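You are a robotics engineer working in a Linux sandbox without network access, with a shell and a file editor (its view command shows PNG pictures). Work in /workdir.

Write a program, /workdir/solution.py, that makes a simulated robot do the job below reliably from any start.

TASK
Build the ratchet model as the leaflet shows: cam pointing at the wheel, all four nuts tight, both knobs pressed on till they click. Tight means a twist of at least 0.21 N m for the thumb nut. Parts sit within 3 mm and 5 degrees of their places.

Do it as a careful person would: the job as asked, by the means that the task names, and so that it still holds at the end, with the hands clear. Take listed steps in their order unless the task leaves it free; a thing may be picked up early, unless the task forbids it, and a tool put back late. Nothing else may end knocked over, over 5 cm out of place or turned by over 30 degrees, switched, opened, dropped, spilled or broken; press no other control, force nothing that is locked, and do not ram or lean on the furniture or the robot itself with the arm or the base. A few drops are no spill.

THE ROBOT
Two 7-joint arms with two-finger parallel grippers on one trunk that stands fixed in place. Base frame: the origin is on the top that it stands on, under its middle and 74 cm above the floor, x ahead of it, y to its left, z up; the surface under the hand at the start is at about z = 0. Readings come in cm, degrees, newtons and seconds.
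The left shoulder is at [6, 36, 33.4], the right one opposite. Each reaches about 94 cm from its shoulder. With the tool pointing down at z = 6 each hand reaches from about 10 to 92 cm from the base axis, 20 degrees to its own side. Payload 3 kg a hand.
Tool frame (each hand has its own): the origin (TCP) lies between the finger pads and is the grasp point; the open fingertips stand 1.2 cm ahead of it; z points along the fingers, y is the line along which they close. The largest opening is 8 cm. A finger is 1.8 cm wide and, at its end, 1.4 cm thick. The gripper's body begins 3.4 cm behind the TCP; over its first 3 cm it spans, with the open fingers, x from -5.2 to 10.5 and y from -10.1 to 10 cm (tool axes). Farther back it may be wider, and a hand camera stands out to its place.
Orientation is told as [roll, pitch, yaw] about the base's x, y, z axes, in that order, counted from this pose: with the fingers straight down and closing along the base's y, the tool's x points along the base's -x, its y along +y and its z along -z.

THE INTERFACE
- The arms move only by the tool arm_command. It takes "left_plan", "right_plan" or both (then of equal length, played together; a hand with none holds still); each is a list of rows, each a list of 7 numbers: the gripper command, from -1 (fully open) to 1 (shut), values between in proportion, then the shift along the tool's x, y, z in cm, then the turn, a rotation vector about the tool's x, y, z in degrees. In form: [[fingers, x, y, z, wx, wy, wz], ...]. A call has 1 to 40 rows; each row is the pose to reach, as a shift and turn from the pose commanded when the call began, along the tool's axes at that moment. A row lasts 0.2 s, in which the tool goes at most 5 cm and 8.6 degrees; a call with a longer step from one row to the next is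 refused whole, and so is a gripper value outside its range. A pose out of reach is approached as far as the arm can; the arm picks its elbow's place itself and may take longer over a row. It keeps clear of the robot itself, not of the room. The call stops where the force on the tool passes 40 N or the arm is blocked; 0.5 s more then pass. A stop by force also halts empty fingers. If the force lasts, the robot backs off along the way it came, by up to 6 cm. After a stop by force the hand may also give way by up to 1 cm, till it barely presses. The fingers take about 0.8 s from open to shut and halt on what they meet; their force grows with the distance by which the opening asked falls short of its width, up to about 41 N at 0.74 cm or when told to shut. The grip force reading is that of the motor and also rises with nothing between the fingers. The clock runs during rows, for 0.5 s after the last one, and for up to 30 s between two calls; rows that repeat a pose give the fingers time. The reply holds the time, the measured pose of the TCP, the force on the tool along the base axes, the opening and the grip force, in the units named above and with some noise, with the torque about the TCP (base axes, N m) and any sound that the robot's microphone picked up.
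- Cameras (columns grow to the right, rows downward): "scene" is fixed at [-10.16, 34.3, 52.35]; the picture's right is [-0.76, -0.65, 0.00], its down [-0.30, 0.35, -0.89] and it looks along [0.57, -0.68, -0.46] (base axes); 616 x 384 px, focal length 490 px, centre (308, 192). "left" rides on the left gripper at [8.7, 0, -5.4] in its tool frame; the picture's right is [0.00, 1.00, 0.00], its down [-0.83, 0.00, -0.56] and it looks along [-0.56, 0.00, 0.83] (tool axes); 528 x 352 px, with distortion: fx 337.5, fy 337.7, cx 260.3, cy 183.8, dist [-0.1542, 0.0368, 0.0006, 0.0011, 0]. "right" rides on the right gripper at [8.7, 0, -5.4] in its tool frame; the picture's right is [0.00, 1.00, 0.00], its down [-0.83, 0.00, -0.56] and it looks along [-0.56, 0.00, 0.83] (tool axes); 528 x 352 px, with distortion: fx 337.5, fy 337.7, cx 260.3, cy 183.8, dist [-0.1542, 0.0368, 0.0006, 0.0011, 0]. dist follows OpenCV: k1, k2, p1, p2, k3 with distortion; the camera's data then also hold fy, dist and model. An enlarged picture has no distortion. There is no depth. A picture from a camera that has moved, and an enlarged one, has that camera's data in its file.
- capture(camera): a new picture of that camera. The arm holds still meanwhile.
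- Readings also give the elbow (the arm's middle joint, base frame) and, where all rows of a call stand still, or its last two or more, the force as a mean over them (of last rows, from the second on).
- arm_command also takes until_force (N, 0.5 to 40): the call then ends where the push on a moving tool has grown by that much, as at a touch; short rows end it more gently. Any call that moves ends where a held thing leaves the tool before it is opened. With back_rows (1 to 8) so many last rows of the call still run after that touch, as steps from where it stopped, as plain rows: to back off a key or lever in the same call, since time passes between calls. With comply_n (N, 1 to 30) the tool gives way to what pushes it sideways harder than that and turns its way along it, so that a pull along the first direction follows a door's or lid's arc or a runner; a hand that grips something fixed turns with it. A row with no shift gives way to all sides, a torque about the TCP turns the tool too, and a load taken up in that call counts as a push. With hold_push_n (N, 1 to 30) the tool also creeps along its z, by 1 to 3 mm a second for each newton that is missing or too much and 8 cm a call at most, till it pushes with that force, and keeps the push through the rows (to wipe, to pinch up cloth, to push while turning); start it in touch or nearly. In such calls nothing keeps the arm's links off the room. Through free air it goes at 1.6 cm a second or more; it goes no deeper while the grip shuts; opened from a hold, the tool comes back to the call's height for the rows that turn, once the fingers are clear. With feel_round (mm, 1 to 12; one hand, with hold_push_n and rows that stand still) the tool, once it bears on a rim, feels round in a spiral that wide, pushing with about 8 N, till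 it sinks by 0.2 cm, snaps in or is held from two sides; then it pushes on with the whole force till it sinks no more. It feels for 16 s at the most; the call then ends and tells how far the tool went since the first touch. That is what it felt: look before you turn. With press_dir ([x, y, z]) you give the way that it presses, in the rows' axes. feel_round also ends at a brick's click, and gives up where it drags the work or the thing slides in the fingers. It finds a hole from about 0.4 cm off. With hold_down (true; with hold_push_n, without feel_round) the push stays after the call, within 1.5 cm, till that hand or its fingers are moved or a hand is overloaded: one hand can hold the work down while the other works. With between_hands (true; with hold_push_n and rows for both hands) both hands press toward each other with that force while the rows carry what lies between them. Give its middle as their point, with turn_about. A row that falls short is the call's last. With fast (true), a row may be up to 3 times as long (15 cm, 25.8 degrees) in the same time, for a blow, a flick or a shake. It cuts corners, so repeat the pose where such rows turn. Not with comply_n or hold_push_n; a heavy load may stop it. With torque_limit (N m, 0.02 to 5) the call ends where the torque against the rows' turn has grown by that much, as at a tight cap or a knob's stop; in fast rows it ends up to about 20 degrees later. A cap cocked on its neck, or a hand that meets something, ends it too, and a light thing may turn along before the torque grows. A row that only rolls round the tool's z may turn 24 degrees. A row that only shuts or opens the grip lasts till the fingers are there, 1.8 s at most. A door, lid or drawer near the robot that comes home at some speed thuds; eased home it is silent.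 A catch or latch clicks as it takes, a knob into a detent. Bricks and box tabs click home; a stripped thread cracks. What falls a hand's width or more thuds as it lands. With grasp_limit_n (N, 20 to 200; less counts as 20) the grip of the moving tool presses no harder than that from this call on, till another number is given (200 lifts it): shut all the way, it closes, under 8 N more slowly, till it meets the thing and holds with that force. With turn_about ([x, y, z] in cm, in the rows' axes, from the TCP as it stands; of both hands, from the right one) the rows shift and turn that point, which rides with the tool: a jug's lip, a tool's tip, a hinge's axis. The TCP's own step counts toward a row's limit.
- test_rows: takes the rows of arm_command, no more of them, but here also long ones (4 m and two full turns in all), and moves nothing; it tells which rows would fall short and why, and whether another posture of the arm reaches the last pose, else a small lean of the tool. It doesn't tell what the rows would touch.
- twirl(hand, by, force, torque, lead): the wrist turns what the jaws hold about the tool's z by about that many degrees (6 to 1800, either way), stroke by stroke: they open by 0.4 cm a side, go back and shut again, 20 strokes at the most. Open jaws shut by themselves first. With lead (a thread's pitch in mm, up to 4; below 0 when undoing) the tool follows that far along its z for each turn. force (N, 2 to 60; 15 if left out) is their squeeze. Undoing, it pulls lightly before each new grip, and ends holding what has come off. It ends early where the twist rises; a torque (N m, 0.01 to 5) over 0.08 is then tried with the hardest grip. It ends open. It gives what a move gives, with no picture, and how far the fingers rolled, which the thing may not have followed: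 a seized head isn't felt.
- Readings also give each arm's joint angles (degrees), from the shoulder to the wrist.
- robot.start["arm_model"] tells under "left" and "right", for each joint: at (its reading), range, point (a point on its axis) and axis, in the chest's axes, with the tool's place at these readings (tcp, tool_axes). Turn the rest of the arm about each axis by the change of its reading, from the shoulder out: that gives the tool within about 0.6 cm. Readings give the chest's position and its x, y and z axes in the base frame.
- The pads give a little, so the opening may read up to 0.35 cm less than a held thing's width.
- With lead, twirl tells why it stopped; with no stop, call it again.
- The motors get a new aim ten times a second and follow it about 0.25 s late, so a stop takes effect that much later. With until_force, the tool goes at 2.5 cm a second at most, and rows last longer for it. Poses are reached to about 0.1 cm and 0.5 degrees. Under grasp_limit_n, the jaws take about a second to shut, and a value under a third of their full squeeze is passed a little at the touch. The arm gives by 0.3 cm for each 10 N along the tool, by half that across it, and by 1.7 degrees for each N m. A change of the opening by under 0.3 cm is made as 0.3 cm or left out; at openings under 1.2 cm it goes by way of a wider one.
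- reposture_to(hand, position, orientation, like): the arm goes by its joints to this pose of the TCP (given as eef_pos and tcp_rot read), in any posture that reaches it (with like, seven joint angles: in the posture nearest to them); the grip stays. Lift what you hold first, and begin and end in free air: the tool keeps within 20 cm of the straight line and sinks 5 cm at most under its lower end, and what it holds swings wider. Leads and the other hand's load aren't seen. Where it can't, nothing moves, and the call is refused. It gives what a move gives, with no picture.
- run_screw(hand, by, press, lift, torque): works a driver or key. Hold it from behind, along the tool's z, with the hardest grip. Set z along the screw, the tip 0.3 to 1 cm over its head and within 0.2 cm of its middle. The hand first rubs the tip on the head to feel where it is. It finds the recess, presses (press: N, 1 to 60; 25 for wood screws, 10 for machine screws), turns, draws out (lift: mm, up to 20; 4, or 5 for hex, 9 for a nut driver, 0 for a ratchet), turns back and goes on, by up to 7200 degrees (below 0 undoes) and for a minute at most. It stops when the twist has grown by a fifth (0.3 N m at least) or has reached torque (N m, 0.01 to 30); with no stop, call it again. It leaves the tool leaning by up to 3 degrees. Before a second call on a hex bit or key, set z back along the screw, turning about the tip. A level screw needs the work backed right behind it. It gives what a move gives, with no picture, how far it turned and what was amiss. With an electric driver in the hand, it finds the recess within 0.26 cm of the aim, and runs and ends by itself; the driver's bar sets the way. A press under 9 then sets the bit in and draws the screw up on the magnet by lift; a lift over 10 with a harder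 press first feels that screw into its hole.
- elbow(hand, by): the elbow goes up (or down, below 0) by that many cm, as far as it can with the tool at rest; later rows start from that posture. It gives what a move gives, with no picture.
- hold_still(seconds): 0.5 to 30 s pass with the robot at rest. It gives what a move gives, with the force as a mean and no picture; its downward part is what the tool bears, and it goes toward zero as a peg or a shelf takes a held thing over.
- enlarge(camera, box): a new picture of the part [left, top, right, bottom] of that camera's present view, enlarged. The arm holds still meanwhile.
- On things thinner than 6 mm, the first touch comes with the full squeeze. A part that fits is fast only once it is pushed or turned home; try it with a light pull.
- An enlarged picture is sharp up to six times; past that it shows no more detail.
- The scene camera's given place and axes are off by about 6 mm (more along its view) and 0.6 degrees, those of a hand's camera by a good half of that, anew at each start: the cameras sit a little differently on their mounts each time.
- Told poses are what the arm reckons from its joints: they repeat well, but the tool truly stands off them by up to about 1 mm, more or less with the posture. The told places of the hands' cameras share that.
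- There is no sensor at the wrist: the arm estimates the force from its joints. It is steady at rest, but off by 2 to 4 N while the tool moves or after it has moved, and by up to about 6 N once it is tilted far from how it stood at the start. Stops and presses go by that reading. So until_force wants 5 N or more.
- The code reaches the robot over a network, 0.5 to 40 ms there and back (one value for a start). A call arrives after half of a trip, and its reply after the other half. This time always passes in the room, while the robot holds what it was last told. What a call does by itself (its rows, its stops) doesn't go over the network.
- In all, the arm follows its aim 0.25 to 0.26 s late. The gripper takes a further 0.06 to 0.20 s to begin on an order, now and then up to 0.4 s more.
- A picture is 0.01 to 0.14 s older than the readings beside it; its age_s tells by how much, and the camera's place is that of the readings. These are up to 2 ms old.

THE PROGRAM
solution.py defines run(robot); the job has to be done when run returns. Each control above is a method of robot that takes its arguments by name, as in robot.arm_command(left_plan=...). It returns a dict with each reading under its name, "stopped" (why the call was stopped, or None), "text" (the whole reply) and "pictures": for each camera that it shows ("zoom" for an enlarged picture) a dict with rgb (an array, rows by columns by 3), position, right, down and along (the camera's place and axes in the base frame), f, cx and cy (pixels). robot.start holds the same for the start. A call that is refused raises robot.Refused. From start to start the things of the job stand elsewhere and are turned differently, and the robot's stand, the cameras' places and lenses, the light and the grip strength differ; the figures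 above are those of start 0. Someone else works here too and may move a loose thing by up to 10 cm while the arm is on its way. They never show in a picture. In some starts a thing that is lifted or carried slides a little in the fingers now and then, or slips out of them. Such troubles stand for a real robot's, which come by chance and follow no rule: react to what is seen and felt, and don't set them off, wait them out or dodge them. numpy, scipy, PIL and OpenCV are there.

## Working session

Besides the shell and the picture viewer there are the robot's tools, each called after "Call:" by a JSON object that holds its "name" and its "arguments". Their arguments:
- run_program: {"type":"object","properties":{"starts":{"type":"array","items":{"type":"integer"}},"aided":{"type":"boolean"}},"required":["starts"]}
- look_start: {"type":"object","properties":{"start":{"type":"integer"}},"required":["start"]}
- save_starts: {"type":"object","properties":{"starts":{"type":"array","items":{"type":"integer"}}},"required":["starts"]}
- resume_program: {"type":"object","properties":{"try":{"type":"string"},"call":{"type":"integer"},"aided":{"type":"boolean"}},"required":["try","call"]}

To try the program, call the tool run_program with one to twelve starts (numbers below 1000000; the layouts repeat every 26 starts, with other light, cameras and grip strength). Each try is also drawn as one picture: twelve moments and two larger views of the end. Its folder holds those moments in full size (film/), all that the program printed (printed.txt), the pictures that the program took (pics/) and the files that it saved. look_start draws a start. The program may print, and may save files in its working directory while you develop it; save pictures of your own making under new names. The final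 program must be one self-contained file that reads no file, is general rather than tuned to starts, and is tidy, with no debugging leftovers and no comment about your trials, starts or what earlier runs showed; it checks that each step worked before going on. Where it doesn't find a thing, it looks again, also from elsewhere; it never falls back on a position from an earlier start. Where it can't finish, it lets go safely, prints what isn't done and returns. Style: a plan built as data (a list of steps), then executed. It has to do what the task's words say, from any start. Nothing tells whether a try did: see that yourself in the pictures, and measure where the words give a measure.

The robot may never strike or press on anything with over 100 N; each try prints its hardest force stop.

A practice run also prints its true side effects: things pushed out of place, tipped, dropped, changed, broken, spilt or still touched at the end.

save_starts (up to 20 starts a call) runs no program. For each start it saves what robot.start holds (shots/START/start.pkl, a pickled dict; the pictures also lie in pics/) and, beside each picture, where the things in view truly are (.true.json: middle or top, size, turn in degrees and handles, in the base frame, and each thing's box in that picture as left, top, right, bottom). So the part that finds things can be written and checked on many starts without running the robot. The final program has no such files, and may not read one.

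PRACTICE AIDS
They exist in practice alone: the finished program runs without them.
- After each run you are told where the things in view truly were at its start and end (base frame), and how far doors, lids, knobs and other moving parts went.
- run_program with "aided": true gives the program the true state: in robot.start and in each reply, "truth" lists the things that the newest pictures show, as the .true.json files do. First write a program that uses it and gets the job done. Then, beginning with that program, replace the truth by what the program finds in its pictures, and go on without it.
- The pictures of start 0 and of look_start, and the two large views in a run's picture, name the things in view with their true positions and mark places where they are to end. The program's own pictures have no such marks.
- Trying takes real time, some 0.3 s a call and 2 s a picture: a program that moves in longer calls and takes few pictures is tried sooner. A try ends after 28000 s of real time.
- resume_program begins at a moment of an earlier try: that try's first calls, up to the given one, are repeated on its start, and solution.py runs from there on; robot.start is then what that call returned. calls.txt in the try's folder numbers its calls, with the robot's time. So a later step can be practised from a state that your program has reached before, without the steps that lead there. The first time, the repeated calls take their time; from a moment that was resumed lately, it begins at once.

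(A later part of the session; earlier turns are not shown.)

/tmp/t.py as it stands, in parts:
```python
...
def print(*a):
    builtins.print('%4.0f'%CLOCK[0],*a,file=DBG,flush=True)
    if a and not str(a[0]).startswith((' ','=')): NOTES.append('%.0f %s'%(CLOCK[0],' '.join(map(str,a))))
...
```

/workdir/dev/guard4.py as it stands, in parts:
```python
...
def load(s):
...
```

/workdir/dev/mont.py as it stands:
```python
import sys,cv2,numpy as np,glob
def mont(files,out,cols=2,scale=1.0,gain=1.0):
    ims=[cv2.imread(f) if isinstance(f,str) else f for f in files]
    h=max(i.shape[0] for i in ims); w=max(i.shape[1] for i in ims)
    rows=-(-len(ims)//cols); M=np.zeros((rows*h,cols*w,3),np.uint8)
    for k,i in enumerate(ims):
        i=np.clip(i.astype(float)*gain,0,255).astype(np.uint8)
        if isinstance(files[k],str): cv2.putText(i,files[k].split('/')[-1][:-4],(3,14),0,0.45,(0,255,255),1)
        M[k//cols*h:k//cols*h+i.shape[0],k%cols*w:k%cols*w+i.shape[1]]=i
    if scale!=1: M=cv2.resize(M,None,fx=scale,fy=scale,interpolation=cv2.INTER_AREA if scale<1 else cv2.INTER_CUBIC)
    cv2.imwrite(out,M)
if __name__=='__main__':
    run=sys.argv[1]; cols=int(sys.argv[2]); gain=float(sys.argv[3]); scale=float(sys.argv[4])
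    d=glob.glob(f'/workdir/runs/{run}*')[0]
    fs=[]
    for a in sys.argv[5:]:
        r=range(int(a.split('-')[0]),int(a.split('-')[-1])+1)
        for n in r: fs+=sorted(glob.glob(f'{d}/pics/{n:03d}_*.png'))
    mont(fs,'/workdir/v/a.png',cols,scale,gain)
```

```bash
cd /workdir; sed -n 1,300p src/9_job.py
```

```text
# ---------------------------------------------------------------- the work

IN_HAND = (0.15, 0.15, 0.05, 0, 0, 2)
SLID_IN_HAND = (0.3, 0.08, 0.3, 0.5, 4, 1.5)
ON_SEAT = (0.05, 0.05, 0.5, 0, 0, 10)
HAUL_LIFT = 0.8    # the base slides evenly only while the corner that is drawn is eased off the table
THREAD_LEAD = 0.125 / 360    # cm for each degree
OVERTURN = 120    # how far a nut is turned past the end of its thread before it is tried
TEST_ROLL, TIGHT_TWIST = 60, 0.1    # degrees; N m that the arm still reads on average once the fingers have slid
TRIES = 8


@dataclass
class Place:
    """Where a part belongs on the base."""
    kind: Kind
    seat: np.ndarray    # its pose when it is home
    entry: float        # height of the top of what it goes onto
    rest: float = 0.0   # how high over its seat it stays until it is screwed or pressed home


class Builder:
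    """Carries out the steps of the plan."""

    def __init__(self, robot):
        self.room = Room()
        self.scene = Scene(self.room)
        self.arms = [Arm(robot, side, self.room) for side in ("right", "left")]
        self.arms[0].other, self.arms[1].other = self.arms[::-1]
        for arm in self.arms:
            arm.camera = Camera(arm)
        self.arm = self.arms[0]    # the one at work
        self.origin = None         # where its load was taken up
        self.target = np.eye(4)    # the pose that it last set out for

    @property
    def base(self):
        return self.scene.things(BASE)[0]

    def seated(self, place):
        """The part that has been put in a place, if any."""
        return next((thing for thing in self.scene.things(place.kind)
                     if thing.seat is not None and apart(thing.seat, place.seat) < 1), None)

    # ------------------------------------------------------------ looking

    def clear_up(self):
        """Take both hands from wherever they start to their resting places, high over the table."""
        balls = np.vstack([arm.chain.balls(arm.joints) for arm in self.arms])
        radii = np.tile(BALLS[:, 3], 2) + 2
        near_walls = [(np.array([0.0, 1.0]), -52.0), (np.array([-1.0, 0.0]), -72.0)]
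        self.room.walls = [(normal, min(offset, (balls[:, :2] @ normal - radii).min())) for normal, offset in near_walls]
        for arm in self.arms[::-1]:
            if arm.tool[2, 3] < TALLEST + 6:
                arm.move(raised(arm.tool, TALLEST + 6 - arm.tool[2, 3]), until_force=15)
            arm.travel(arm.rest)
        self.room.walls = near_walls

    def survey(self):
        """Find the wall, the fixed things and the parts, and measure the right hand's camera on the base."""
        scene, camera = self.scene, self.arm.camera
        if not scene.stations:
            self.clear_up()
        self.room.things, scene.sightings = [], []
        for eye, target in (((34, -36, 52), (36, -46, 0)), ((38, -32, 56), (38, -54, 0)), ((30, -26, 50), (32, -40, 0))):
            views = scene.look_from(camera, eye, target)
            if wall := side_wall(*table_masks(views)[:2]):
                break
        else:
            raise Trouble("the table's edge was not found")
        self.room.walls[0], scene.stations = wall, [views]
        scene.scan(camera, views)
        for x, y, target_x, target_y in STATIONS:
            with suppress(Trouble):
                scene.stations.append(scene.look_from(camera, (x, wall[1] + y, 48), (target_x, wall[1] + target_y, 0)))
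                scene.scan(camera, scene.stations[-1])
        scene.chart()
        scene.search(camera, self.arm.tool[:3, 3], [BASE])
        if not scene.things(BASE):
            raise Trouble("the base was not found")
        scene.calibrate(camera)
        scene.chart()
        if scene.missing():
            scene.search(camera, self.arm.tool[:3, 3])
            scene.chart()

    def use(self, arm):
        """Make an arm the working one."""
        self.room.update([arm.load])
        arm.other.travel(arm.other.rest, tolerance=4)
        self.arm = arm
        if not arm.camera.calibrated:
            self.scene.look_from(arm.camera, (34, -8, 50), (34, -12, 0))
            self.scene.calibrate(arm.camera)

    def close_up(self, thing, margin):
        return self.arm.camera.close(carry(thing.frame, thing.kind.middle), min(thing.kind.reach + margin, 6))

    def measure_base(self, views):
        base, others, slack = self.base, self.scene.others(self.base), (0.5, 0.5, 0.08, 0.1, 0.1, 2)
        match = refine(BASE, base.frame, views, others, slack)
        if match.support < 0.8:
            match = max(match, locate(BASE, base.frame, views, others, 1.0, slack), key=lambda match: match.support)
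        if DEBUG: DEBUG('base', views, BASE, base.frame, [match])
        if match.support < 0.6:
            raise Astray(base)
        self.scene.move_base(match.frame)

    def measure_seated(self, thing, overhead=False):
        """See how a part sits on the base; returns how far it is from its seat."""
        if overhead:
            self.scene.look_over(self.arm.camera, carry(thing.frame, thing.kind.middle), height=26)
        self.measure_base([self.arm.camera.wide()])
        views = [self.close_up(thing, 1.0)] + [self.arm.camera.wide() for _ in range(thing.kind is COVER)]
        others = self.scene.others(thing)
        match = max(refine(thing.kind, thing.frame, views, others, ON_SEAT),
                    locate(thing.kind, thing.frame, views, others, 0.5, ON_SEAT), key=lambda match: match.support)
        if DEBUG: DEBUG('placed', views, thing.kind, thing.frame, [match])
        error = unscrew(inverse(thing.frame) @ match.frame)
        if match.support > 0.45 and match.shown > 0.04 and length(error[:2]) < 0.3:
            return error
        if overhead:
            raise Astray(thing, "is not in its place")
        return self.measure_seated(thing, overhead=True)

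    def check_hold(self):
        """See how the load sits in the fingers."""
        arm, thing = self.arm, self.arm.load
        views = [self.close_up(thing, 0.8)]
        match = locate(thing.kind, thing.frame, views, reach=0.3, slack=IN_HAND)
        if match.support < 0.7:
            slid = locate(thing.kind, thing.frame, views, reach=1.0, slack=SLID_IN_HAND, tool=arm.tool)
            match = slid if slid.support > match.support + 0.25 else match
        if DEBUG: DEBUG('hold', views, thing.kind, thing.frame, [match])
        if match.support > 0.5:
            arm.grip, thing.frame = inverse(arm.tool) @ match.frame, match.frame

    # ------------------------------------------------------------ taking and putting down

    def come_over(self, arm, approach):
        self.use(arm)
        self.target = approach.tool
        arm.travel(approach.hover)
        if not arm.load:
            arm.set_fingers(approach.opening)
        arm.settle()

    def first_approach(self, planner, tools, opening, lift, extra_cost=lambda tool: 0):
        for arm in self.arms:
            for approach in planner.approaches(arm, tools, [opening], [(0, lift)], extra_cost=extra_cost):
                return arm, approach
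        raise Trouble(f"the {planner.kind.name} is out of reach")

    def descend(self, approach, tool):
        """Go down from over a pose to it, with empty fingers; tells whether the way was free."""
        arm = self.arm
        arm.move(pose(0.75 * approach.lift) @ tool)
        for force in (8, 9):
            if not arm.move(tool, until_force=force)["stopped"] or arm.tool[2, 3] < tool[2, 3] + 0.2:
                return True
        arm.failed.append(approach.tool)
        return False

    def take(self, way):
        arm, thing, approach, kind = way.arm, way.thing, way.take, way.thing.kind
        grip, others = inverse(thing.frame) @ approach.tool, self.scene.others(thing)

        def note(match, least):
            if match.support < least:
                raise Astray(thing)
            thing.frame = match.frame if kind.closing else pose(match.frame[:3, 3], thing.frame[:3, :3])

        self.come_over(arm, approach)
        views = [self.close_up(thing, 1.2)] + [arm.camera.wide() for _ in range(kind is COVER)]
        match = locate(kind, thing.frame, views, others)
        if match.support < 0.75:
            rival = recognise(kind, views, carry(thing.frame, kind.middle), 2, others)
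            match = rival if rival and rival.support > match.support + 0.1 else match
        if DEBUG: DEBUG('hover', views, kind, thing.frame, [match])
        note(match, 0.35)
        change = unscrew(inverse(approach.tool) @ thing.frame @ grip)
        if length(change[:3]) > 1.2 or length(change[3:]) > 12:
            raise Trouble(f"the {kind.name} stands otherwise than was thought")
        if not self.descend(approach, thing.frame @ grip):
            raise Astray(thing)
        if not way.rough:
            views.append(self.close_up(thing, 0.6))
            near = locate(kind, thing.frame, views[-1:], others, 0.3)
            if DEBUG: DEBUG('grasp', views, kind, thing.frame, [near])
            if near.support < 0.12:
                raise Astray(thing)
            start = near.frame if near.support > 0.4 else thing.frame
            note(refine(kind, start, views, others, (0.2, 0.2, 0.1, 0, 0, 2), (0.2, 0.1)), 0.3)
            arm.move(thing.frame @ grip)
        arm.set_fingers(0)
        if DEBUG: print('   width', arm.width, arm.settle()[arm.side + '_finger_force'])
        if arm.width < 0.7 or not (way.rough or -0.8 < arm.width - kind.width < 0.25):
            raise Astray(thing, "is not between the fingers")
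        if way.rough:
            thing.frame = pose(arm.tool[:3, 1] * ((arm.tool - thing.frame)[:3, 3] @ arm.tool[:3, 1])) @ thing.frame
        arm.load, arm.grip = thing, inverse(arm.tool) @ thing.frame
        self.origin = Approach(arm.tool, arm.joints, approach.hover, approach.lift, approach.opening, 0)
        if arm.shift(approach.lift)["stopped"]:
            raise Trouble(f"the {kind.name} caught on something")

    def set_down(self, approach):
        """Put the load on the table, and look where it stands."""
        arm, thing = self.arm, self.arm.load
        self.come_over(arm, approach)
        arm.move(pose(0.15 * approach.lift) @ approach.tool, until_force=10)
        arm.move(raised(approach.tool, 0.6), until_force=10)
        arm.move(raised(approach.tool, -0.3), step=0.3, until_force=7)
        arm.load, thing.frame = None, upright(*thing.frame[:2, 3], 0, yaw_of(thing.frame))
        arm.set_fingers(min(arm.width + 0.8, max(approach.opening, arm.width + 0.5)))
        arm.move(pose(approach.lift) @ approach.tool)
        self.room.update()
        return thing

    def relay(self, way):
        self.take(way)
        thing = self.set_down(way.put)
        if way.rough:
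            self.scene.review(self.arm.camera, thing.frame[:3, 3], [thing])

    def fetch(self, place):
        """Take up a part for a place, in a hold that will put it there."""
        leans = (0,) if place.kind is NUT else LEANS
        for _ in range(4):
            goal = self.base.frame @ place.seat
            self.scene.search(self.arm.camera, goal[:3, 3], [place.kind])
            loose = sorted((thing for thing in self.scene.things(place.kind) if thing.seat is None),
                           key=lambda thing: apart(thing.frame, goal))
            if not loose:
                raise Trouble(f"no {place.kind.name} was found")
            planners = [Planner(self.room, thing) for thing in loose]
            if way := first(way for planner in planners for way in planner.ways(self.arms, planner.thing.frame, [goal], leans)):
                return self.take(way)
            if way := first(way for planner in planners for way in planner.relays(self.arms, goal, leans)):
                self.relay(way)
            elif not self.make_room(([place.seat[:2, 3]], 26.0)):
                break
        raise Trouble(f"no way was found to bring the {place.kind.name} to its place")

    # ------------------------------------------------------------ building

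    def make_room(self, need):
        """Draw the base away from the robot's body until some places on it can be worked on; tells whether it was moved."""
        for count in range(8):
            if not crowding(self.room, self.arms, [self.base.frame], need)[0]:
                break
            haul = first(hauls(self.room, self.arms, self.base, need))
            if not haul:
                break
            if not haul.blockers:
                self.draw_base(haul)
            for thing in haul.blockers:
                way = first(Planner(self.room, thing).relays(self.arms, None, LEANS, haul.swept))
                if not way:
                    raise Trouble(f"the {thing.kind.name} cannot be moved out of the base's way")
                self.relay(way)
        return count > 0

    def draw_base(self, haul):
        arm, base = haul.arm, self.base
        grip = inverse(base.frame) @ haul.take.tool
        self.come_over(arm, haul.take)
        self.measure_base([arm.camera.wide()])
        if not self.descend(haul.take, base.frame @ grip):
            raise Astray(base, "is in the hand's way")
        arm.set_fingers(0)
        if not 0.5 < arm.width < 1.4:
            raise Astray(base, "is not between the fingers")
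        start, pieces = arm.tool, int(length(haul.shift) / 4) + 1
        arm.shift((0, 0, HAUL_LIFT), step=0.2)
        for _ in range(pieces):
            if arm.shift(haul.shift / pieces, step=0.15)["stopped"] or arm.width < 0.5:
                arm.failed.append(haul.take.tool)
                break
            if DEBUG: print('   drawn', arm.force, arm.width, (arm.tool - start)[:3, 3].round(1))
        else:
            arm.shift((0, 0, -HAUL_LIFT), step=0.2)
        arm.set_fingers(POST_OPENING)
        place = arm.tool[:3, 3] * (1, 1, 0)
        arm.shift(haul.take.lift + (0, 0, start[2, 3] - arm.tool[2, 3]))
        distance = round(length(place[:2] - start[:2, 3]))
        spin = yaw_of(drawn_along(base.frame, haul.post, haul.shift / length(haul.shift), distance)[-1])
        guesses = [upright(*place, spin + error) @ pose(-haul.post * (1, 1, 0)) for error in (0, 10, -10, 20, -20)]
        self.scene.move_base(guesses[0])
        self.room.update()
        self.scene.find_base(self.scene.look_over(arm.camera, base.frame[:3, 3]), guesses)
        if DEBUG: print('   base turned', wrapped(yaw_of(base.frame) - spin).round(), 'more than thought')

    def bring(self, place):
        """Carry the load to just above what it goes onto; returns the seat that it is lined up with, and the approach."""
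        arm, thing = self.arm, self.arm.load
        middle = self.base.frame[:2, 3]
        approach = first(Planner(self.room, thing).puts(
            arm, inverse(arm.grip), [self.base.frame @ place.seat], extra_cost=lambda tool: tool[:2, 0] @ (middle - tool[:2, 3])))
```

```bash
cd /workdir; sed -n 300,600p src/9_job.py; cat dev/tail_log.py dev/build.py dev/ed.py
```

```text
            arm, inverse(arm.grip), [self.base.frame @ place.seat], extra_cost=lambda tool: tool[:2, 0] @ (middle - tool[:2, 3])))
        if not approach:
            raise Trouble(f"this hold does not bring the {thing.kind.name} to its place")
        seat = inverse(self.base.frame) @ approach.tool @ arm.grip
        seat = place.seat if thing.kind.closing else pose(place.seat[:3, 3], turn("z", yaw_of(seat)))

        def go_to(height, **guards):
            return arm.move(raised(self.base.frame @ seat, height - seat[2, 3]) @ inverse(arm.grip), **guards)

        self.come_over(arm, approach)
        self.check_hold()
        views = [arm.camera.wide()]
        self.measure_base(views)
        arm.failed.append(approach.tool)
        go_to(CARRY_HEIGHT - 1.5)
        go_to(place.entry + 0.7, until_force=10)
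        self.check_hold()
        self.measure_base(views + [arm.camera.wide()])
        go_to(place.entry + 0.3, step=0.3)
        return seat, approach

    def lower(self, place, seat):
        """Let the load down its post, feeling for the way in if it comes to stand on the rim."""
        arm, thing = self.arm, self.arm.load
        goal = raised(self.base.frame @ seat, place.rest)
        rim = place.entry - goal[2, 3]
        for force in (7, 10, 10, 12):
            arm.move(raised(goal, -0.25) @ inverse(arm.grip), step=0.3, until_force=force)
            height = thing.frame[2, 3] - goal[2, 3]
            if DEBUG: print('   down %.2f' % height, arm.force)
            if height < 0.15:
                return
            if force == 10 and height > rim - min(0.5, rim / 2):
                arm.play(np.zeros((3, 6)), hold_push_n=8, feel_round=3, press_dir=(-arm.tool[2, :3]).tolist())
                if thing.frame[2, 3] < goal[2, 3] + height - 0.15:
                    goal = pose((*thing.frame[:2, 3], goal[2, 3]), goal[:3, :3])
        if height > rim - min(0.7, rim / 2):
            raise Trouble(f"the {thing.kind.name} does not go onto its post")

    def put(self, place):
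        """Fetch a part, put it on its post, and see that it sits well; if it does not, it counts as loose again."""
        thing = self.seated(place)
        if not thing:
            self.fetch(place)
            arm, thing = self.arm, self.arm.load
            seat, approach = self.bring(place)
            self.lower(place, seat)
            arm.load, thing.seat = None, raised(seat, place.rest)
            self.scene.move_base(self.base.frame)
            arm.set_fingers(release_opening(thing.kind))
            arm.shift(approach.lift)
            arm.set_fingers(OPEN)
        try:
            error = self.measure_seated(thing)
        except Astray as trouble:
            trouble.thing.seat = None
            raise
        if DEBUG: print('   placed', error[[0, 1, 2, 5]].round(2))
        if error[2] > 0.4 or (thing.kind.closing and abs(error[5]) > 3.5):
            thing.frame, thing.seat = thing.frame @ screw(error), None
            raise Trouble(f"the {thing.kind.name} does not sit well")

    def mean_twist(self):
        """The twist against the hand as it rolls on in small steps."""
        readings = []
        for _ in range(TEST_ROLL // 3):
            self.arm.roll(3)
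            readings.append(self.arm.twist)
        if DEBUG: print('   twists %.3f' % np.mean(readings), np.round(readings, 2))
        return np.mean(readings)

    def tighten(self, place):
        """Screw a nut down stroke by stroke, until it holds against the hardest grip and the fingers slide round it."""
        nut = self.seated(place)
        planner = Planner(self.room, nut)
        options = [(option, arm) for arm in self.arms if (option := planner.sweep(arm))]
        if not options:
            raise Trouble("there is no room to turn the nut")
        (_, approach, stroke), arm = min(options, key=lambda pair: pair[0][0] + 25 * self.arms.index(pair[1]))
        grip = inverse(nut.frame) @ approach.tool
        self.come_over(arm, approach)
        self.measure_base([arm.camera.wide()])
        if not self.descend(approach, nut.frame @ grip):
            raise Astray(self.base, "is in the hand's way")
        idle = self.mean_twist()
        arm.roll(-TEST_ROLL)
        to_go = (nut.seat[2, 3] - place.seat[2, 3]) / THREAD_LEAD
        while to_go > -1800:
            arm.move(nut.frame @ grip, step=0.3)
            start = arm.joints[6]
            arm.set_fingers(0)
            if abs(arm.width - NUT.width) > 0.4:
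                raise Astray(self.base, "has no nut between the fingers")
            if to_go < -OVERTURN and self.mean_twist() - idle > TIGHT_TWIST:
                break
            roll = min(stroke - (arm.joints[6] - start), max(to_go + OVERTURN + 20, 180 if to_go < -OVERTURN else 0))
            arm.roll(roll, 0.1 + np.clip(to_go, 0, roll) * THREAD_LEAD, torque_limit=0.8)
            to_go -= max(arm.joints[6] - start, 20)
            nut.seat = pose(place.seat[:3, 3] + (0, 0, max(to_go, 0) * THREAD_LEAD), nut.seat[:3, :3])
            self.scene.move_base(self.base.frame)
            if DEBUG: print('   stroke %.0f/%.0f togo %.0f z %.2f' % (arm.joints[6] - start, stroke, to_go, arm.tool[2, 3]), arm.force, arm.twist)
            arm.set_fingers(approach.opening)
            arm.roll(start - arm.joints[6], -0.1)
        else:
            raise Trouble("the nut does not come tight")
        arm.set_fingers(approach.opening)
        arm.shift(approach.lift + (0, 0, place.rest))
        arm.set_fingers(OPEN)
        error = self.measure_seated(nut)
        if DEBUG: print('   nut home', error[[0, 1, 2]].round(2))
        if error[2] > 0.3:
            nut.seat = raised(nut.seat, error[2])
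            raise Trouble("the nut is not down on the cover")

    def press(self, place):
        """Press a knob down its shaft with shut fingers until it clicks."""
        knob = self.seated(place)
        planner, top = Planner(self.room, knob), pose((0, 0, place.kind.height + FINGERTIP), FINGERS_DOWN)
        tools = [frame @ top for frame in turned_round(place.kind, knob.frame)]
        arm, approach = self.first_approach(planner, tools, 0, 3.0)
        grip = inverse(knob.frame) @ approach.tool
        self.come_over(arm, approach)
        self.measure_base([arm.camera.wide()])
        arm.move(raised(knob.frame @ grip, 0.5), until_force=10)
        clicked = False
        for force in (28, 33):
            reply = arm.move(raised(knob.frame @ grip, -1.8), step=0.08, until_force=force)
            clicked = "snap" in reply["text"] or "click" in reply["text"]
            if DEBUG: print('   pressed', clicked, arm.force, (arm.tool - knob.frame @ grip)[:3, 3].round(2))
            arm.move(raised(knob.frame @ grip, 0.5))
            if clicked:
                break
        arm.move(pose(approach.lift) @ knob.frame @ grip)
        if not clicked:
            raise Trouble(f"the {knob.kind.name} did not click")
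        knob.seat = pose(place.seat[:3, 3], knob.seat[:3, :3])

    def aim(self, cam_place, knob_place):
        """See that the cam still points at the wheel; if not, turn it back by its knob."""
        cam, knob = self.seated(cam_place), self.seated(knob_place)
        for _ in range(5):
            self.room.update()
            error = self.measure_seated(cam, overhead=True)[5]
            if DEBUG: print('   cam off by %.1f' % error)
            if abs(error) < 2:
                return
            grip, planner = grip_for(knob.kind, 0, 0), Planner(self.room, knob)
            tools = [frame @ grip for frame in turned_round(knob.kind, knob.frame)]
            arm, approach = self.first_approach(planner, tools, knob.kind.width + 0.8, 4.0,
                                                lambda tool: 0.2 * abs(wrapped(yaw_of(tool) - yaw_of(tools[0]))))
            grip = inverse(knob.frame) @ approach.tool
            self.come_over(arm, approach)
            self.measure_base([arm.camera.wide()])
            if not self.descend(approach, knob.frame @ grip):
                raise Astray(self.base, "is in the hand's way")
            arm.set_fingers(0)
            arm.roll(error)
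            arm.set_fingers(approach.opening)
            arm.shift(approach.lift)
            arm.set_fingers(OPEN)
        raise Trouble("the cam does not point at the wheel")

    def withdraw(self):
        self.room.update()
        for arm in (self.arm, self.arm.other):
            arm.travel(arm.rest)

    # ------------------------------------------------------------ when something goes wrong

    def back_off(self):
        """Let go of what is not carried, rise from the work, and put any load back where it came from."""
        arm = self.arm
        if not arm.load and arm.fingers == 1 and arm.width > 0.3:
            arm.set_fingers(arm.width + 0.7)
        with suppress(Trouble):
            lowest = arm.load.frame[2, 3] if arm.load else arm.tool[2, 3] - 2
            if lowest < CARRY_HEIGHT:
                arm.move(raised(arm.tool, CARRY_HEIGHT - lowest))
        return [self.set_down(self.origin)] if arm.load else []

    def recover(self, trouble):
        """Back off and bring what is known of the table up to date."""
        if isinstance(trouble, Refusal):
            self.arm.failed.append(self.target)
        doubted, scene = self.back_off(), self.scene
        if not self.arm.camera.calibrated:
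            self.use(self.arms[0])
        if not self.arm.camera.calibrated:
            return
        thing = getattr(trouble, "thing", None)
        self.arm.set_fingers(OPEN)
        if thing and thing.kind is not BASE and thing.seat is None:
            doubted.append(thing)
        else:
            scene.find_base(scene.look_over(self.arm.camera, self.base.frame[:3, 3]))
        for thing in doubted:
            scene.review(self.arm.camera, thing.frame[:3, 3], [thing])
            scene.search(self.arm.camera, thing.frame[:3, 3], [thing.kind])

    def attempt(self, step):
        """Carry out a step, with several tries; returns the last trouble if it could not be done."""
        trouble = None
        for arm in self.arms:
            arm.failed = []
        for _ in range(TRIES):
            try:
                if trouble:
                    self.recover(trouble)
                step.action(self, *step.arguments)
                return None
            except Trouble as error:
                print(f"{step.words}: {error}")
                trouble = error
        return trouble


# ---------------------------------------------------------------- the plan

@dataclass
class Step:
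    words: str
    action: object
    arguments: tuple = ()


def first(items):
    return next(iter(items), None)


def putting(place, where):
    return Step(f"put the {place.kind.name} {where}", Builder.put, (place,))


STATIONS = [(32, 42, 34, 40), (34, 70, 36, 70), (22, 55, 14, 55), (26, 18, 18, 14), (52, 15, 56, 11)]
STUD_TOP = FACE + 5.7
CAM_PLACE = Place(CAM, upright(*CAM_PIN, FACE), FACE + 2.2)
NUTS = [Place(NUT, upright(*stud, 5.88), STUD_TOP, rest=0.74) for stud in STUDS]
KNOBS = [Place(YELLOW_KNOB, upright(*CAM_PIN, 6.1), FACE + 5.8, rest=0.18),
         Place(PURPLE_KNOB, upright(*MAIN_POST, 6.1), FACE + 6.0, rest=0.18)]
PLAN = [
    Step("find the parts", Builder.survey),
    Step("make room for the works", Builder.make_room, (ROOM_FOR_WORKS,)),
    putting(Place(BUSH, upright(*MAIN_POST, FACE), FACE + 2.8), "on the main post"),
    putting(Place(WHEEL, upright(*MAIN_POST, FACE + 1.0), FACE + 2.8), "on the bush"),
    putting(Place(GREEN_PAWL, upright(*PAWL_PINS[0], FACE), FACE + 2.2), "on its pin"),
    putting(Place(RED_PAWL, upright(*PAWL_PINS[1], FACE), FACE + 2.2), "on its pin"),
    putting(CAM_PLACE, "between the pawls, pointing at the wheel"),
    putting(Place(BLOCK, upright(1.8, 5.2, FACE), FACE + 1.6), "beside the green pawl"),
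    putting(Place(BLOCK, upright(1.8, -5.2, FACE, 180), FACE + 1.6), "beside the red pawl"),
    Step("make room for the spacers", Builder.make_room, (ROOM_FOR_SPACERS,)),
    *(putting(Place(SPACER, upright(*stud, FACE), STUD_TOP), f"on stud {n}") for n, stud in enumerate(STUDS, 1)),
    putting(Place(COVER, upright(0, 0, FACE + 3.8), FACE + 6.0), "on the spacers"),
    Step("make room for the nuts", Builder.make_room, (ROOM_FOR_NUTS,)),
    *(step for n, place in enumerate(NUTS, 1)
      for step in (putting(place, f"on stud {n}"), Step(f"tighten nut {n}", Builder.tighten, (place,)))),
    *(step for place in KNOBS
      for step in (putting(place, "on its shaft"), Step(f"press the {place.kind.name} on", Builder.press, (place,)))),
    Step("see that the cam points at the wheel", Builder.aim, (CAM_PLACE, KNOBS[0])),
    Step("take the hands clear", Builder.withdraw),
]


def run(robot):
    builder = Builder(robot)
    for number, step in enumerate(PLAN):
        if builder.attempt(step):
            with suppress(Trouble):
                builder.back_off()
                builder.withdraw()
            print("Not done: " + "; ".join(step.words for step in PLAN[number:]) + ".")
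            return
    print("The ratchet model is built.")
import os,pickle,time,traceback,glob,copy,builtins
np.set_printoptions(suppress=True,precision=2,linewidth=200)
def pack(v):
    return dict(png=cv2.imencode('.jpg',v.rgb,[1,96])[1],tool=v.tool,opening=v.opening,joints=v.joints,other=v.other_joints,focal=v.focal,middle=v.middle,side=v.camera.arm.side,mount=v.camera.mount.copy(),tint=v.camera.tint)
LOG=[]; B=None; CK=[]; CLOCK=[0]; TRUTH=[[]]; DBG=open('dbg.txt','w'); NOTES=[]
def print(*a):
    builtins.print('%4.0f'%CLOCK[0],*a,file=DBG,flush=True)
    if a and not str(a[0]).startswith((' ','=')): NOTES.append('%.0f %s'%(CLOCK[0],' '.join(map(str,a))))
WORD={'base':'base','bush':'bush','wheel':'wheel','green pawl':'green','red pawl':'red m','cam':'cam','spring block':'block','spacer':'spacer','cover':'model cover','thumb nut':'nut','yellow knob':'yellow k','purple knob':'purple'}
def true_of(kind,frame):
    c=[t for t in TRUTH[0] if WORD[kind.name] in t['name']]
    return min(c,key=lambda t:length(np.array(t['centre'])-frame[:3,3]),default=None)
def DEBUG(tag,views,kind,frame,matches):
    LOG.append(dict(tag=tag,clock=CLOCK[0],views=[pack(v) for v in (views[:1] if tag=='identify' else views)],kind=kind.name,frame=frame,things=[(t.kind.name,t.frame) for t in B.room.things],matches=[(m.kind.name,m.frame,m.support,m.shown,m.score) for m in matches if m],truth=TRUTH[0]))
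    m=max(filter(None,matches),key=lambda m:m.score,default=None)
    if not m: return
    t=true_of(m.kind,m.frame)
    print('  ',len(LOG)-1,tag,m.kind.name,np.r_[m.frame[:3,3],yaw_of(m.frame)],'d',np.r_[(m.frame-frame)[:3,3],wrapped(yaw_of(m.frame)-yaw_of(frame))],'%.2f/%.2f'%(m.support,m.shown),'' if not t else 'T %s %s t%s'%(t['centre'],t['yaw'],t.get('tilt')))
_read=Arm.read
def _r(self,reply):
    CLOCK[0]=reply['clock']
    if reply.get('stopped') and 'as much as was asked' not in reply['stopped']: print('   STOP',reply['stopped'][:110])
    if 'heard' in reply.get('text',''): print('   SOUND',reply['text'].split('heard')[1][:40].split('\n')[0])
    return _read(self,reply)
Arm.read=_r
_cut=Camera.cut
def _k(self,box):
    reply=self.arm.robot.enlarge(camera=self.arm.side,box=[int(e) for e in box]); TRUTH[0]=reply.get('truth',[]); return View(reply['pictures']['zoom'],self)
Camera.cut=_k
_take=Builder.take
def _t(self,w):
    print('  take',w.thing.kind.name,w.arm.side,'lean %.0f lift %s cost %.0f/%.0f'%((180-tilt_of(w.take.tool))*np.sign(w.take.tool[2,0]),w.take.lift,w.take.cost,w.put.cost),'ROUGH'*w.rough); _take(self,w)
Builder.take=_t
def state(B):
    return dict(things=[(t.kind.name,t.frame,t.support,t.seat) for t in B.room.things],walls=list(B.room.walls),fixtures=B.room.fixtures,cams=[(a.camera.mount,a.camera.tint,a.camera.calibrated) for a in B.arms],
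      data=[{k:v for k,v in a.camera.data.items() if k!='rgb'} for a in B.arms],joints=B.arms[0].joints.copy(),fingers=[a.fingers for a in B.arms],clock=CLOCK[0],arm=B.arms.index(B.arm),level=B.room.level)
def checkpoint(i):
    B.arms[0].call('hold_still',seconds=0.55); CK.append(dict(step=i,**state(B))); print('== step',i,PLAN[i].words if i<len(PLAN) else '')
def restore(robot):
    for f in sorted(glob.glob('/workdir/runs/*/ckpt.pkl'))[::-1]:
        if f.split('start')[-1].split('/')[0]!=os.getcwd().split('start')[-1]: continue
        for c in sorted(pickle.load(open(f,'rb')),key=lambda c:abs(c['clock']-robot.start['clock'])):
            if abs(c['clock']-robot.start['clock'])<2+.03*c['clock'] and length(Chain('right').tool(c['joints'])[:3,3]-robot.start['right_eef_pos'])<1.5:
                print('restored',f[14:17],c['step'],c['clock'],robot.start['clock'])
                robot.start['pictures']={s:dict(d,rgb=np.zeros((352,528,3),'u1')) for s,d in zip(('right','left'),c['data'])}
                B=Builder(robot); KN={k.name:k for k in KINDS}; B.arm=B.arms[c['arm']]
                B.room.things=[Thing(KN[n],f,s,seat) for n,f,s,seat in c['things']]; B.room.walls=c['walls']; B.room.fixtures=c['fixtures']
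                for a,cam,fi in zip(B.arms,c['cams'],c['fingers']): a.camera.mount,a.camera.tint,a.camera.calibrated=cam; a.fingers=fi
                B.room.level=c['level']
                for a in B.arms: a.chain.foot,a.tool=raised(a.chain.foot,-c['level']),raised(a.tool,-c['level'])
                B.room.update(); return B,c['step']
    raise SystemExit('no checkpoint %s %s'%(robot.start['clock'],robot.start['right_eef_pos']))
def dump():
    if B.scene.stations: pickle.dump([[pack(v) for v in g] for g in B.scene.stations],open('survey.pkl','wb'))
    pickle.dump(dict(log=LOG,**state(B)),open('log.pkl','wb')); pickle.dump(CK,open('ckpt.pkl','wb'))
def run(robot):
    global B
    t=time.time(); i=0
    if robot.start['clock']>0: B,i=restore(robot)
    else: B=Builder(robot)
    try:
        for i in range(i,min(len(PLAN),int(globals().get('LAST',99)))):
            if i: checkpoint(i)
            if B.attempt(PLAN[i]): print('GAVE UP',i); break
            if i==0 and B.scene.missing(): print('missing',[k.name for k in B.scene.missing()])
        else: print('DONE')
    except Exception: print(traceback.format_exc()[-420:])
    print('real %.0fs'%(time.time()-t)); dump(); builtins.print(' | '.join(NOTES)[-900:])
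import sys,glob
# usage: build.py [extra tail file]; without: the final program
src=''.join(open(f).read() for f in sorted(glob.glob('/workdir/src/[0-9]*.py')))
open('/workdir/dev/lib.py','w').write(src+'DEBUG=None\n')
for t in sys.argv[1:]: src+='\n\n'+open(t).read()
open('/workdir/solution.py','w').write(src)
def sub(f,a,b,n=1):
    f='/workdir/'+f; s=open(f).read(); assert s.count(a)>=1,(f,a); assert n==0 or s.count(a)==n,(f,a,s.count(a)); open(f,'w').write(s.replace(a,b))
def between(f,a,b,new):
    f='/workdir/'+f; s=open(f).read(); assert s.count(a)==1,(f,a,s.count(a)); i=s.index(a); j=s.index(b,i) if b else len(s); open(f,'w').write(s[:i]+new+s[j:])
```

```bash
cd /workdir/dev; ls; ls ../runs | tail -30; cat drops.py hunt.py off.py; python3 - <<'E'
import pickle,glob,numpy as np
np.set_printoptions(suppress=True,precision=2,linewidth=200)
for f in sorted(glob.glob('/workdir/runs/05[6-9]*/log.pkl')+glob.glob('/workdir/runs/060*/log.pkl')):
    d=pickle.load(open(f,'rb'))
    tb=[t for e in d['log'][:30] for t in e['truth'] if 'base' in t['name']]
    print(f[14:26],'level %.2f'%d['level'],d['cams'][0][0],tb[0]['centre'] if tb else None)
E
```

```text
_a.py
build.py
cal007.npy
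ck.py
drops.py
e1.py
ed.py
fit0.py
guard.py
guard2.py
guard3.py
guard4.py
guard5.py
guard6.py
guardD.pkl
guardx.npy
haul.py
hunt.py
kin.py
lg.py
lib.py
lo.py
maps.py
mont.py
near.py
near2.py
near3.py
off.py
old_job.py
orc.py
probe_lib.py
ref.py
shape.py
study.py
t.py
t2.py
t3.py
t_cal.py
t_fk.py
t_kin.py
tail_a.py
tail_d.py
tail_log.py
tail_p.py
tail_q.py
tail_survey.py
terms.py
why.py
056_start10
056_start11
056_start12
056_start13
056_start15
056_start16
056_start2
056_start3
056_start5
056_start6
057_start0
057_start10
057_start11
057_start16
057_start3
058_start1
058_start12
058_start2
059_start1
059_start12
059_start13
059_start2
060_start1
060_start12
060_start13
060_start2
060_start4
060_start7
060_start8
060_start9
from off import *
def alldrops():
    O=[]
    for f in sorted(glob.glob('/workdir/runs/06*/drops.pkl')):
        for i,o in enumerate(pickle.load(open(f,'rb'))): o['s']=int(f.split('start')[-1].split('/')[0]); o['id']='%d.%d'%(o['s'],i); O.append(o)
    return O
def scene_of(o):
    room,cams=world(o['s']); room.things=[Thing(KN[n],f,1.,seat) for n,f,seat in o['things']]; room.walls=o['walls']; room.fixtures=o['fixtures']
    Q=[unpack(d,cams) for d in o['quarters']]; V=[unpack(d,cams) for d in o.get('views',[])]; c=cams['right']; c.mount=o['quarters'][0]['mount'].copy(); c.tint=o['quarters'][0]['tint']
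    return Scene(room),Q,V
def grid_of(ims,c,size=(264,176)):
    ims=[cv2.resize(i,size,interpolation=cv2.INTER_AREA) for i in ims]
    while len(ims)%c: ims.append(ims[0]*0)
    cv2.imwrite('/workdir/v/a.png',np.vstack([np.hstack(ims[i:i+c]) for i in range(0,len(ims),c)]))
if __name__=='__main__':
    O=alldrops(); print(len(O),sum('views' in o for o in O)); ims=[]
    P=[o for o in O if 'views' in o and o['kind']=='spacer' and o['truth']['tilt']>20][:6]+[o for o in O if 'views' in o and o['kind']=='purple knob']+[o for o in O if 'views' in o and o['kind']=='thumb nut' and o['truth']['tilt']>20][:3]
    for o in P:
        sc,Q,V=scene_of(o)
        for v in V[:2]: im=bgr(v,1.2); cv2.putText(im,o['id'],(3,24),0,.9,(0,255,255),2); ims.append(im)
    grid_of(ims,4,(300,200))
from drops import *
def one(i):
    o=O[i]; sc,Q,V=scene_of(o); k=KN[o['kind']]; T=o['truth']; c=np.array(T['centre'])-(0,0,0); t0=time.time(); oth=sc.room.things
    G=sorted((g for v in Q for g in glimpses(k,v,oth)),key=lambda g:-g[0]); eye=Q[0].frame[:3,3]; p=Q[0].on_level(Q[0].project(c),1.5)
    rank=[j for j,g in enumerate(G) if length(g[1]-p)<1.3]; vis=any(v.holds(v.project(c),10) and v.unblocked[tuple(np.int32(v.project(c))[::-1])] for v in Q); t1=time.time()
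    fp=[g[0] for g in G if length(g[1]-p)>3]
    m=examine(k,V,G[rank[0]][1] if rank else p,oth); e=carry(m.frame,k.centre)-c; tl=tilt_of(m.frame); dt=min(abs(tl-T['tilt']),abs(180-tl-T['tilt']) if k.reversible else 999)
    return '%s %-7s z%.1f t%3d rank %s/%d %.2f fp %.2f | sup %.2f n%d err %.1f tilt %.0f %s (%.0f %.0f s)'%(o['id'],k.name[:7],c[2],T['tilt'],rank[0] if rank else '-' if vis else 'out',len(G),G[rank[0]][0] if rank else 0,max(fp,default=0),m.support,m.count,length(e),tl,'BAD'*int(dt>8 or length(e)>.45),t1-t0,time.time()-t1),m
O=[o for o in alldrops() if 'views' in o and o['truth']['centre'][2]>0 and (len(sys.argv)<2 or o['id'] in sys.argv or o['kind'] in sys.argv)]
if __name__=='__main__':
    from multiprocessing import Pool
    R=Pool(2).map(one,range(len(O))); pickle.dump({o['id']:r[1].frame for o,r in zip(O,R)},open('/tmp/fits.pkl','wb'))
    for l,m in sorted(R,key=lambda r:r[0].split()[1]): print(l)
import os,sys,time,pickle,glob,json,re; sys.path.insert(0,'/workdir/dev')
from lib import *
from mont import mont
np.set_printoptions(precision=2,suppress=True,linewidth=170)
class Obj: pass
def world(s):
    r=Obj(); r.start=pickle.load(open(f'/workdir/shots/{s%26}/start.pkl','rb')); r.Refused=RuntimeError
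    room=Room(); R=Arm(r,'right',room); L=Arm(r,'left',room); R.other,L.other=L,R
    return room,{'right':Camera(R),'left':Camera(L)}
def unpack(d,cams):
    v=View.__new__(View); v.camera=cams[d['side']]; v.told=d['tool']; v.opening=d['opening']; v.joints=d['joints']; v.other_joints=d['other']
    v.rgb=cv2.imdecode(d['png'],1); v.size=np.array(v.rgb.shape[1::-1]); v.focal=d['focal']; v.middle=d['middle']
    return v
def survey(s):
    f=sorted(glob.glob(f'/workdir/runs/*_start{s}/survey.pkl'))[-1]
    room,cams=world(s)
    return room,cams,[[unpack(d,cams) for d in g] for g in pickle.load(open(f,'rb'))]
def bgr(v,gain=1): return np.clip(v.rgb[:,:,::-1]*float(gain),0,255).astype('u1').copy()
def truth(s):
    seen={}
    for f in glob.glob(f'/workdir/shots/{s%26}/pics/*.true.json'):
        d=json.load(open(f))
        for t in (d if isinstance(d,list) else d.get('things',d)): seen[(t['name'],tuple(t['centre']))]=t
    return list(seen.values())
def overlay(v,kind,frame,others=(),gain=1.3,k=1,reach=0.1):
    im=bgr(v,gain)
    if k!=1: im=cv2.resize(im,None,fx=k,fy=k,interpolation=cv2.INTER_CUBIC)
    e=find_edges(v,kind,frame,others,reach)
    if len(e.points)==0: return im
    ok=e.strong&(np.abs(e.misses(frame))<np.hypot(.05,1.2*e.scales))
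    for (u,w),o in zip((v.project(carry(frame,e.points))+.5)*k-.5,ok): cv2.circle(im,(int(round(u)),int(round(w))),1,(0,255,0) if o else (0,0,255),-1)
    return im
KN={k.name:k for k in KINDS}
def lastrun(s): return sorted(glob.glob(f'/workdir/runs/*_start{s}'))[-1]
def mapimg(s,D):
    room,cams,G=survey(s); top=0;n=0
    for g in G:
        a,seen=flatten(g,lambda v:v.smooth,MAP); top=top+a*seen[...,None]; n=n+seen
    im=np.clip(top/np.maximum(n,1)[...,None]*1.3,0,255)[...,::-1].astype('u1').copy()
    f=D['fixtures']>0; im[f]=im[f]*0.6+np.array([0,0,90])
    for nrm,o in D['walls']: im[np.abs(MAP[...,:2]@nrm-o)<.2]=(0,255,255)
    for name,fr,*_ in D["things"]:
        for p in KN[name].prisms:
            cv2.polylines(im,[np.int32(cell_of(carry(fr,p.corners([0])))[:,::-1]*16)],True,(255,255,0),1,shift=4)
    return im[::-1,::-1].copy()
def loadlog(s):
    D=pickle.load(open((s if isinstance(s,str) else lastrun(s))+'/log.pkl','rb')); return D
def logviews(l,s=0):
    room,cams=world(s); vs=[unpack(d,cams) for d in l['views']]
    vs[0].camera.mount=l['views'][0]['mount'].copy(); vs[0].camera.tint=l['views'][0]['tint']; return vs
def logover(l,i=-1,gain=1.3):
    vs=logviews(l); m=max(l['matches'],key=lambda m:m[4]) if l['matches'] else (l['kind'],l['frame'],0,0)
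    oth=[Thing(KN[n],f) for n,f in l['things'] if not (n==m[0] and apart(f,m[1])<1.5)]
    im=overlay(vs[i],KN[m[0]],m[1],oth,gain); cv2.putText(im,'%s %s %.2f'%(l['tag'],m[0],m[2]),(3,14),0,.5,(0,255,255),1); return im
def builder(run,step=None):
    d=rundir(run); s=int(d.split('start')[-1])
    c=loadlog(d) if step is None else [c for c in pickle.load(open(d+'/ckpt.pkl','rb')) if c['step']==step][0]
    r=Obj(); r.start=pickle.load(open(f'/workdir/shots/{s%26}/start.pkl','rb')); r.Refused=RuntimeError
    B=Builder(r); B.room.things=[Thing(KN[n],f,s,seat) for n,f,s,seat in c['things']]; B.room.walls=c['walls']; B.room.fixtures=c['fixtures']
    for a in B.arms: a.joints=a.rest.copy()
    B.room.update(); return B
def rundir(run): return '/workdir/runs/'+run if os.path.isdir('/workdir/runs/'+run) else sorted(glob.glob('/workdir/runs/%s*'%run))[-1]
056_start0/l level 0.10 [-0.11 -0.4   0.01 -0.26 -0.18 -0.25] [33.4, -42.2, 3.7]
056_start1/l level 0.29 [ 0.34  0.52  0.    0.06  0.16 -0.15] [26.9, -39.1, 3.7]
056_start10/ level 0.20 [-0.1   0.17  0.02 -0.16 -0.03 -0.02] [22.4, -16.1, 3.7]
056_start11/ level 0.39 [-0.01  0.24  0.15 -0.12 -0.24 -0.06] [32.5, -17.0, 3.7]
056_start12/ level 0.19 [ 0.04  0.45 -0.01 -0.38 -0.09 -0.04] [29.7, -31.0, 3.7]
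056_start13/ level 0.51 [ 0.49  0.24  0.07 -0.22  0.09  0.  ] [30.9, -40.0, 3.7]
056_start15/ level -0.06 [ 0.37 -0.01 -0.34 -0.12 -0.04 -0.14] [24.9, -9.9, 3.7]
056_start16/ level 0.19 [ 0.16  0.36 -0.17  0.1   0.13 -0.08] [32.7, -6.3, 3.7]
056_start2/l level 0.27 [ 0.19  0.15 -0.03 -0.31 -0.01  0.  ] [22.5, -36.0, 3.7]
056_start3/l level 0.23 [-0.04 -0.07 -0.08 -0.28 -0.22 -0.13] [20.2, -15.2, 3.7]
056_start5/l level 0.31 [ 0.12  0.15  0.02 -0.09 -0.19 -0.04] [19.7, -15.9, 3.7]
056_start6/l level 0.60 [ 0.05  0.22  0.17  0.06 -0.02  0.06] [30.6, -32.1, 3.7]
060_start1/l level 0.28 [ 0.36  0.52  0.01  0.06  0.1  -0.06] [26.9, -39.1, 3.7]
060_start12/ level 0.20 [ 0.01  0.5  -0.04 -0.31 -0.04 -0.01] [29.7, -31.0, 3.7]
060_start13/ level 0.51 [ 0.44  0.22  0.09 -0.27  0.18  0.12] [30.9, -40.0, 3.7]
060_start2/l level 0.27 [ 0.14  0.13 -0.05 -0.35  0.08  0.06] [22.5, -36.0, 3.7]
060_start4/l level -0.10 [-0.3  -0.23  0.08  0.06 -0.22 -0.16] [32.5, -52.0, 3.7]
060_start7/l level 0.18 [-0.08  0.04 -0.03 -0.18 -0.09 -0.01] [30.5, -10.0, 3.7]
060_start8/l level 0.18 [-0.25  0.32  0.1   0.08 -0.05 -0.04] [32.9, -9.8, 3.7]
060_start9/l level -0.02 [-0.31 -0.34  0.   -0.1   0.13  0.12] [27.1, -20.8, 3.7]
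```

```bash
cd /workdir/runs; for s in 15 0 10 12 2 5 11 13 6; do echo "start $s: $(grep -h ' down ' 056_start$s/dbg.txt | head -7 | sed 's/.*down//; s/\[.* \([-0-9.]*\) *\]/ F\1/' | tr '\n' ';')"; grep -h pressed 056_start$s/dbg.txt | head -2; done; grep -n "calibrate" 056_start6/dbg.txt 056_start13/dbg.txt; cat ../dev/tail_d.py; ls 056_start6; grep -n "level\|chest" ../dev/t_cal.py | head
```

```text
start 15:  0.01  F0.2; 0.03  F-2.7; 1.59  F0.1; -0.14  F-0.2; 1.68  F0.8; -0.12  F1.1; 0.10  F1.6;
1666    pressed True [2.  0.7 4.2] [ 0.09  0.12 -0.08]
1720    pressed True [-0.1  1.8  0.2] [ 0.02  0.09 -0.08]
start 0:  0.03  F1.3; 0.49  F-2.5; 0.05  F-2.9; 0.04  F0.3; 0.03  F-0.2; 0.10  F0.1; -0.04  F-0.3;
1652    pressed True [-0.1 -1.6  1.5] [ 0.05 -0.06 -0.19]
1710    pressed True [ 0.  -0.6  4.6] [ 0.08  0.   -0.2 ]
start 10:  -0.02  F0.2; 0.08  F; -0.10  F; -0.00  F0.9; 0.11  F2.4; -0.01  F-0.1;
start 12:  0.00  F2.4; 0.03  F-0.4; 1.63  F0.1; -0.04  F3.2; 0.02  F0.7; 0.09  F1.2; -0.06  F1.1;
1653    pressed True [ 0.4 -0.2  4.5] [ 0.06 -0.01 -0.26]
1705    pressed True [-0.4  1.1  2.6] [ 0.07  0.07 -0.26]
start 2: 
start 5:  2.89  F0.5;
start 11: 
start 13:  0.58  F1.2; -0.00  F1.3; 0.04  F-3.2; -0.09  F1.6; 0.01  F; -0.00  F0.5; 1.28  F0.4;
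start 6:  0.01  F0.3; -0.02  F-1.3; -0.10  F1.5; -0.05  F3.6; 0.03  F1.6; -0.07  F1.7; -0.04  F1.4;
1635    pressed True [1.2 0.3 2.1] [ 0.04 -0.02 -0.71]
1698    pressed True [1.7 0.1 2.4] [ 0.05 -0.05 -0.67]
056_start6/dbg.txt:35:  68    44 calibrate base [ 30.82 -32.09   0.6  -89.22] d [-0.01 -0.1  -0.   -0.11] 1.00/0.97 T [30.6, -32.1, 3.7] -89.0 t0
056_start6/dbg.txt:137: 503    104 calibrate base [ 33.36 -30.51  -0.01 -95.35] d [-0.41 -0.14 -0.   -0.05] 1.00/0.91 T [33.4, -30.5, 3.7] -95.0 t0
056_start13/dbg.txt:40:  75    60 calibrate base [ 30.86 -40.02   0.51  22.22] d [-0.34  0.57 -0.    0.05] 1.00/0.92 T [30.9, -40.0, 3.7] 22.0 t0
_run=run
def run(robot):
    global LAST
    s=int(os.getcwd().split('start')[-1]); LAST={12:2,1:9,2:2,13:7,4:16,7:2,8:2,9:9}[s]; _run(robot); rng=np.random.default_rng(s); OUT=[]; arm=B.arms[0]; cam=arm.camera; done=[]
    todo=[t for t in B.room.things if t.seat is None and t.kind not in (BASE,COVER)]; rng.shuffle(todo)
    for t in todo:
        try:
            arm.failed=[]; pl=Planner(B.room,t); spot=first(pl.free_spots([arm],False)); way=first(pl.ways([arm],t.frame,[upright(*spot,a) for a in range(0,360,60)],(0,12,-12,24)))
            if not way: continue
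            B.take(way); over=rng.random()<.55; p=carry(B.base.frame,(rng.uniform(-7,7),rng.uniform(-5,5),0)) if over else spot+np.r_[rng.uniform(-4,4,2),0]
            tilt=rng.choice([5,25,50]); B.room.update([t]); arm.go([upright(p[0],p[1],14+3*(tilt>30),a)@pose(axes=turn('y',tilt)@FINGERS_DOWN) for a in range(0,360,30)])
            arm.load=None; B.room.things.remove(t); arm.set_fingers(OPEN); arm.call('hold_still',seconds=2); B.room.update()
            o=dict(kind=t.kind.name,over=over,point=p,things=[(x.kind.name,x.frame,x.seat) for x in B.room.things if x not in done],walls=B.room.walls,fixtures=B.room.fixtures,level=B.room.level)
            G=B.scene.look_over(cam,p); o['quarters']=[pack(v) for v in G]; cam.wide(); T=TRUTH[0]
            c=[x for x in T if WORD[t.kind.name] in x['name'] and all(length(np.array(x['centre'][:2])-carry(k.frame,k.kind.middle)[:2])>1 for k in B.room.things if k.kind is t.kind)]
            o['truth']=c[0] if c else None; o['all']=T; OUT.append(o); builtins.print(t.kind.name[:8],'B' if over else 'T',tilt,'->',c and (c[0]['centre'][2],c[0]['tilt'],round(length(np.array(c[0]['centre'][:2])-p[:2]))),end=' | ')
            if not c: continue
            m=np.array(c[0]['centre'])+np.r_[rng.normal(0,.4,2),0]; o['aim']=m; views=[cam.close(m,t.kind.extent+2.5)]; a0=rng.uniform(0,360)
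            stand=Thing(t.kind,upright(*m[:2],max(0,m[2]-1.5))); done.append(stand); B.room.things.append(stand); B.room.update()
            for a in a0+np.array([0,180,90,270,45,225]):
                with suppress(Trouble):
                    cam.aim(m+turn('z',a)@(12,0,22),m); views.append(cam.close(m,t.kind.extent+2.5))
                if len(views)==3: break
            o['views']=[pack(v) for v in views]; o['truth2']=[x for x in TRUTH[0] if x['name']==c[0]['name']]
        except Trouble as e:
            builtins.print('(',e,')',end='')
            with suppress(Trouble): B.back_off()
        pickle.dump(OUT,open('drops.pkl','wb'))
calls.txt
ckpt.pkl
dbg.txt
film
film.png
log.pkl
pics
printed.txt
solution.py
survey.pkl
```

```bash
cd /workdir; python3 - <<'E'
import pickle,numpy as np
np.set_printoptions(suppress=True,precision=2,linewidth=200)
for s in [15,4,9,0,10,12,2,5,11,13,6]:
    r=pickle.load(open(f'shots/{s}/start.pkl','rb'))
    print(s,r['chest position'],np.array(r['chest axes'])[2],r['pictures']['right']['f'],r['pictures']['right'].get('fy'),r['right_eef_pos'])
E
```

```text
15 [-0.01, -0.0, 33.4] [0. 0. 1.] 337.5 337.7 [27.58, -39.92, 35.83]
4 [-0.02, 0.0, 33.41] [0. 0. 1.] 337.5 337.7 [6.9, -77.96, 28.25]
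9 [0.0, 0.0, 33.4] [0. 0. 1.] 337.5 337.7 [46.32, -51.94, 26.48]
0 [-0.03, 0.0, 33.39] [0. 0. 1.] 337.5 337.7 [6.64, -66.79, 31.55]
10 [-0.01, 0.01, 33.4] [0. 0. 1.] 337.5 337.7 [33.56, -35.06, 34.78]
12 [0.0, 0.0, 33.39] [0. 0. 1.] 337.5 337.7 [40.37, -51.78, 29.92]
2 [-0.01, -0.01, 33.4] [0. 0. 1.] 337.5 337.7 [37.92, -55.46, 29.37]
5 [0.0, 0.0, 33.4] [0. 0. 1.] 337.5 337.7 [28.26, -39.46, 33.18]
11 [-0.0, -0.01, 33.4] [0. 0. 1.] 337.5 337.7 [42.38, -47.85, 35.77]
13 [-0.01, -0.0, 33.39] [0. 0. 1.] 337.5 337.7 [6.67, -66.8, 32.72]
6 [-0.01, 0.01, 33.39] [0. 0. 1.] 337.5 337.7 [45.01, -49.88, 30.99]
```

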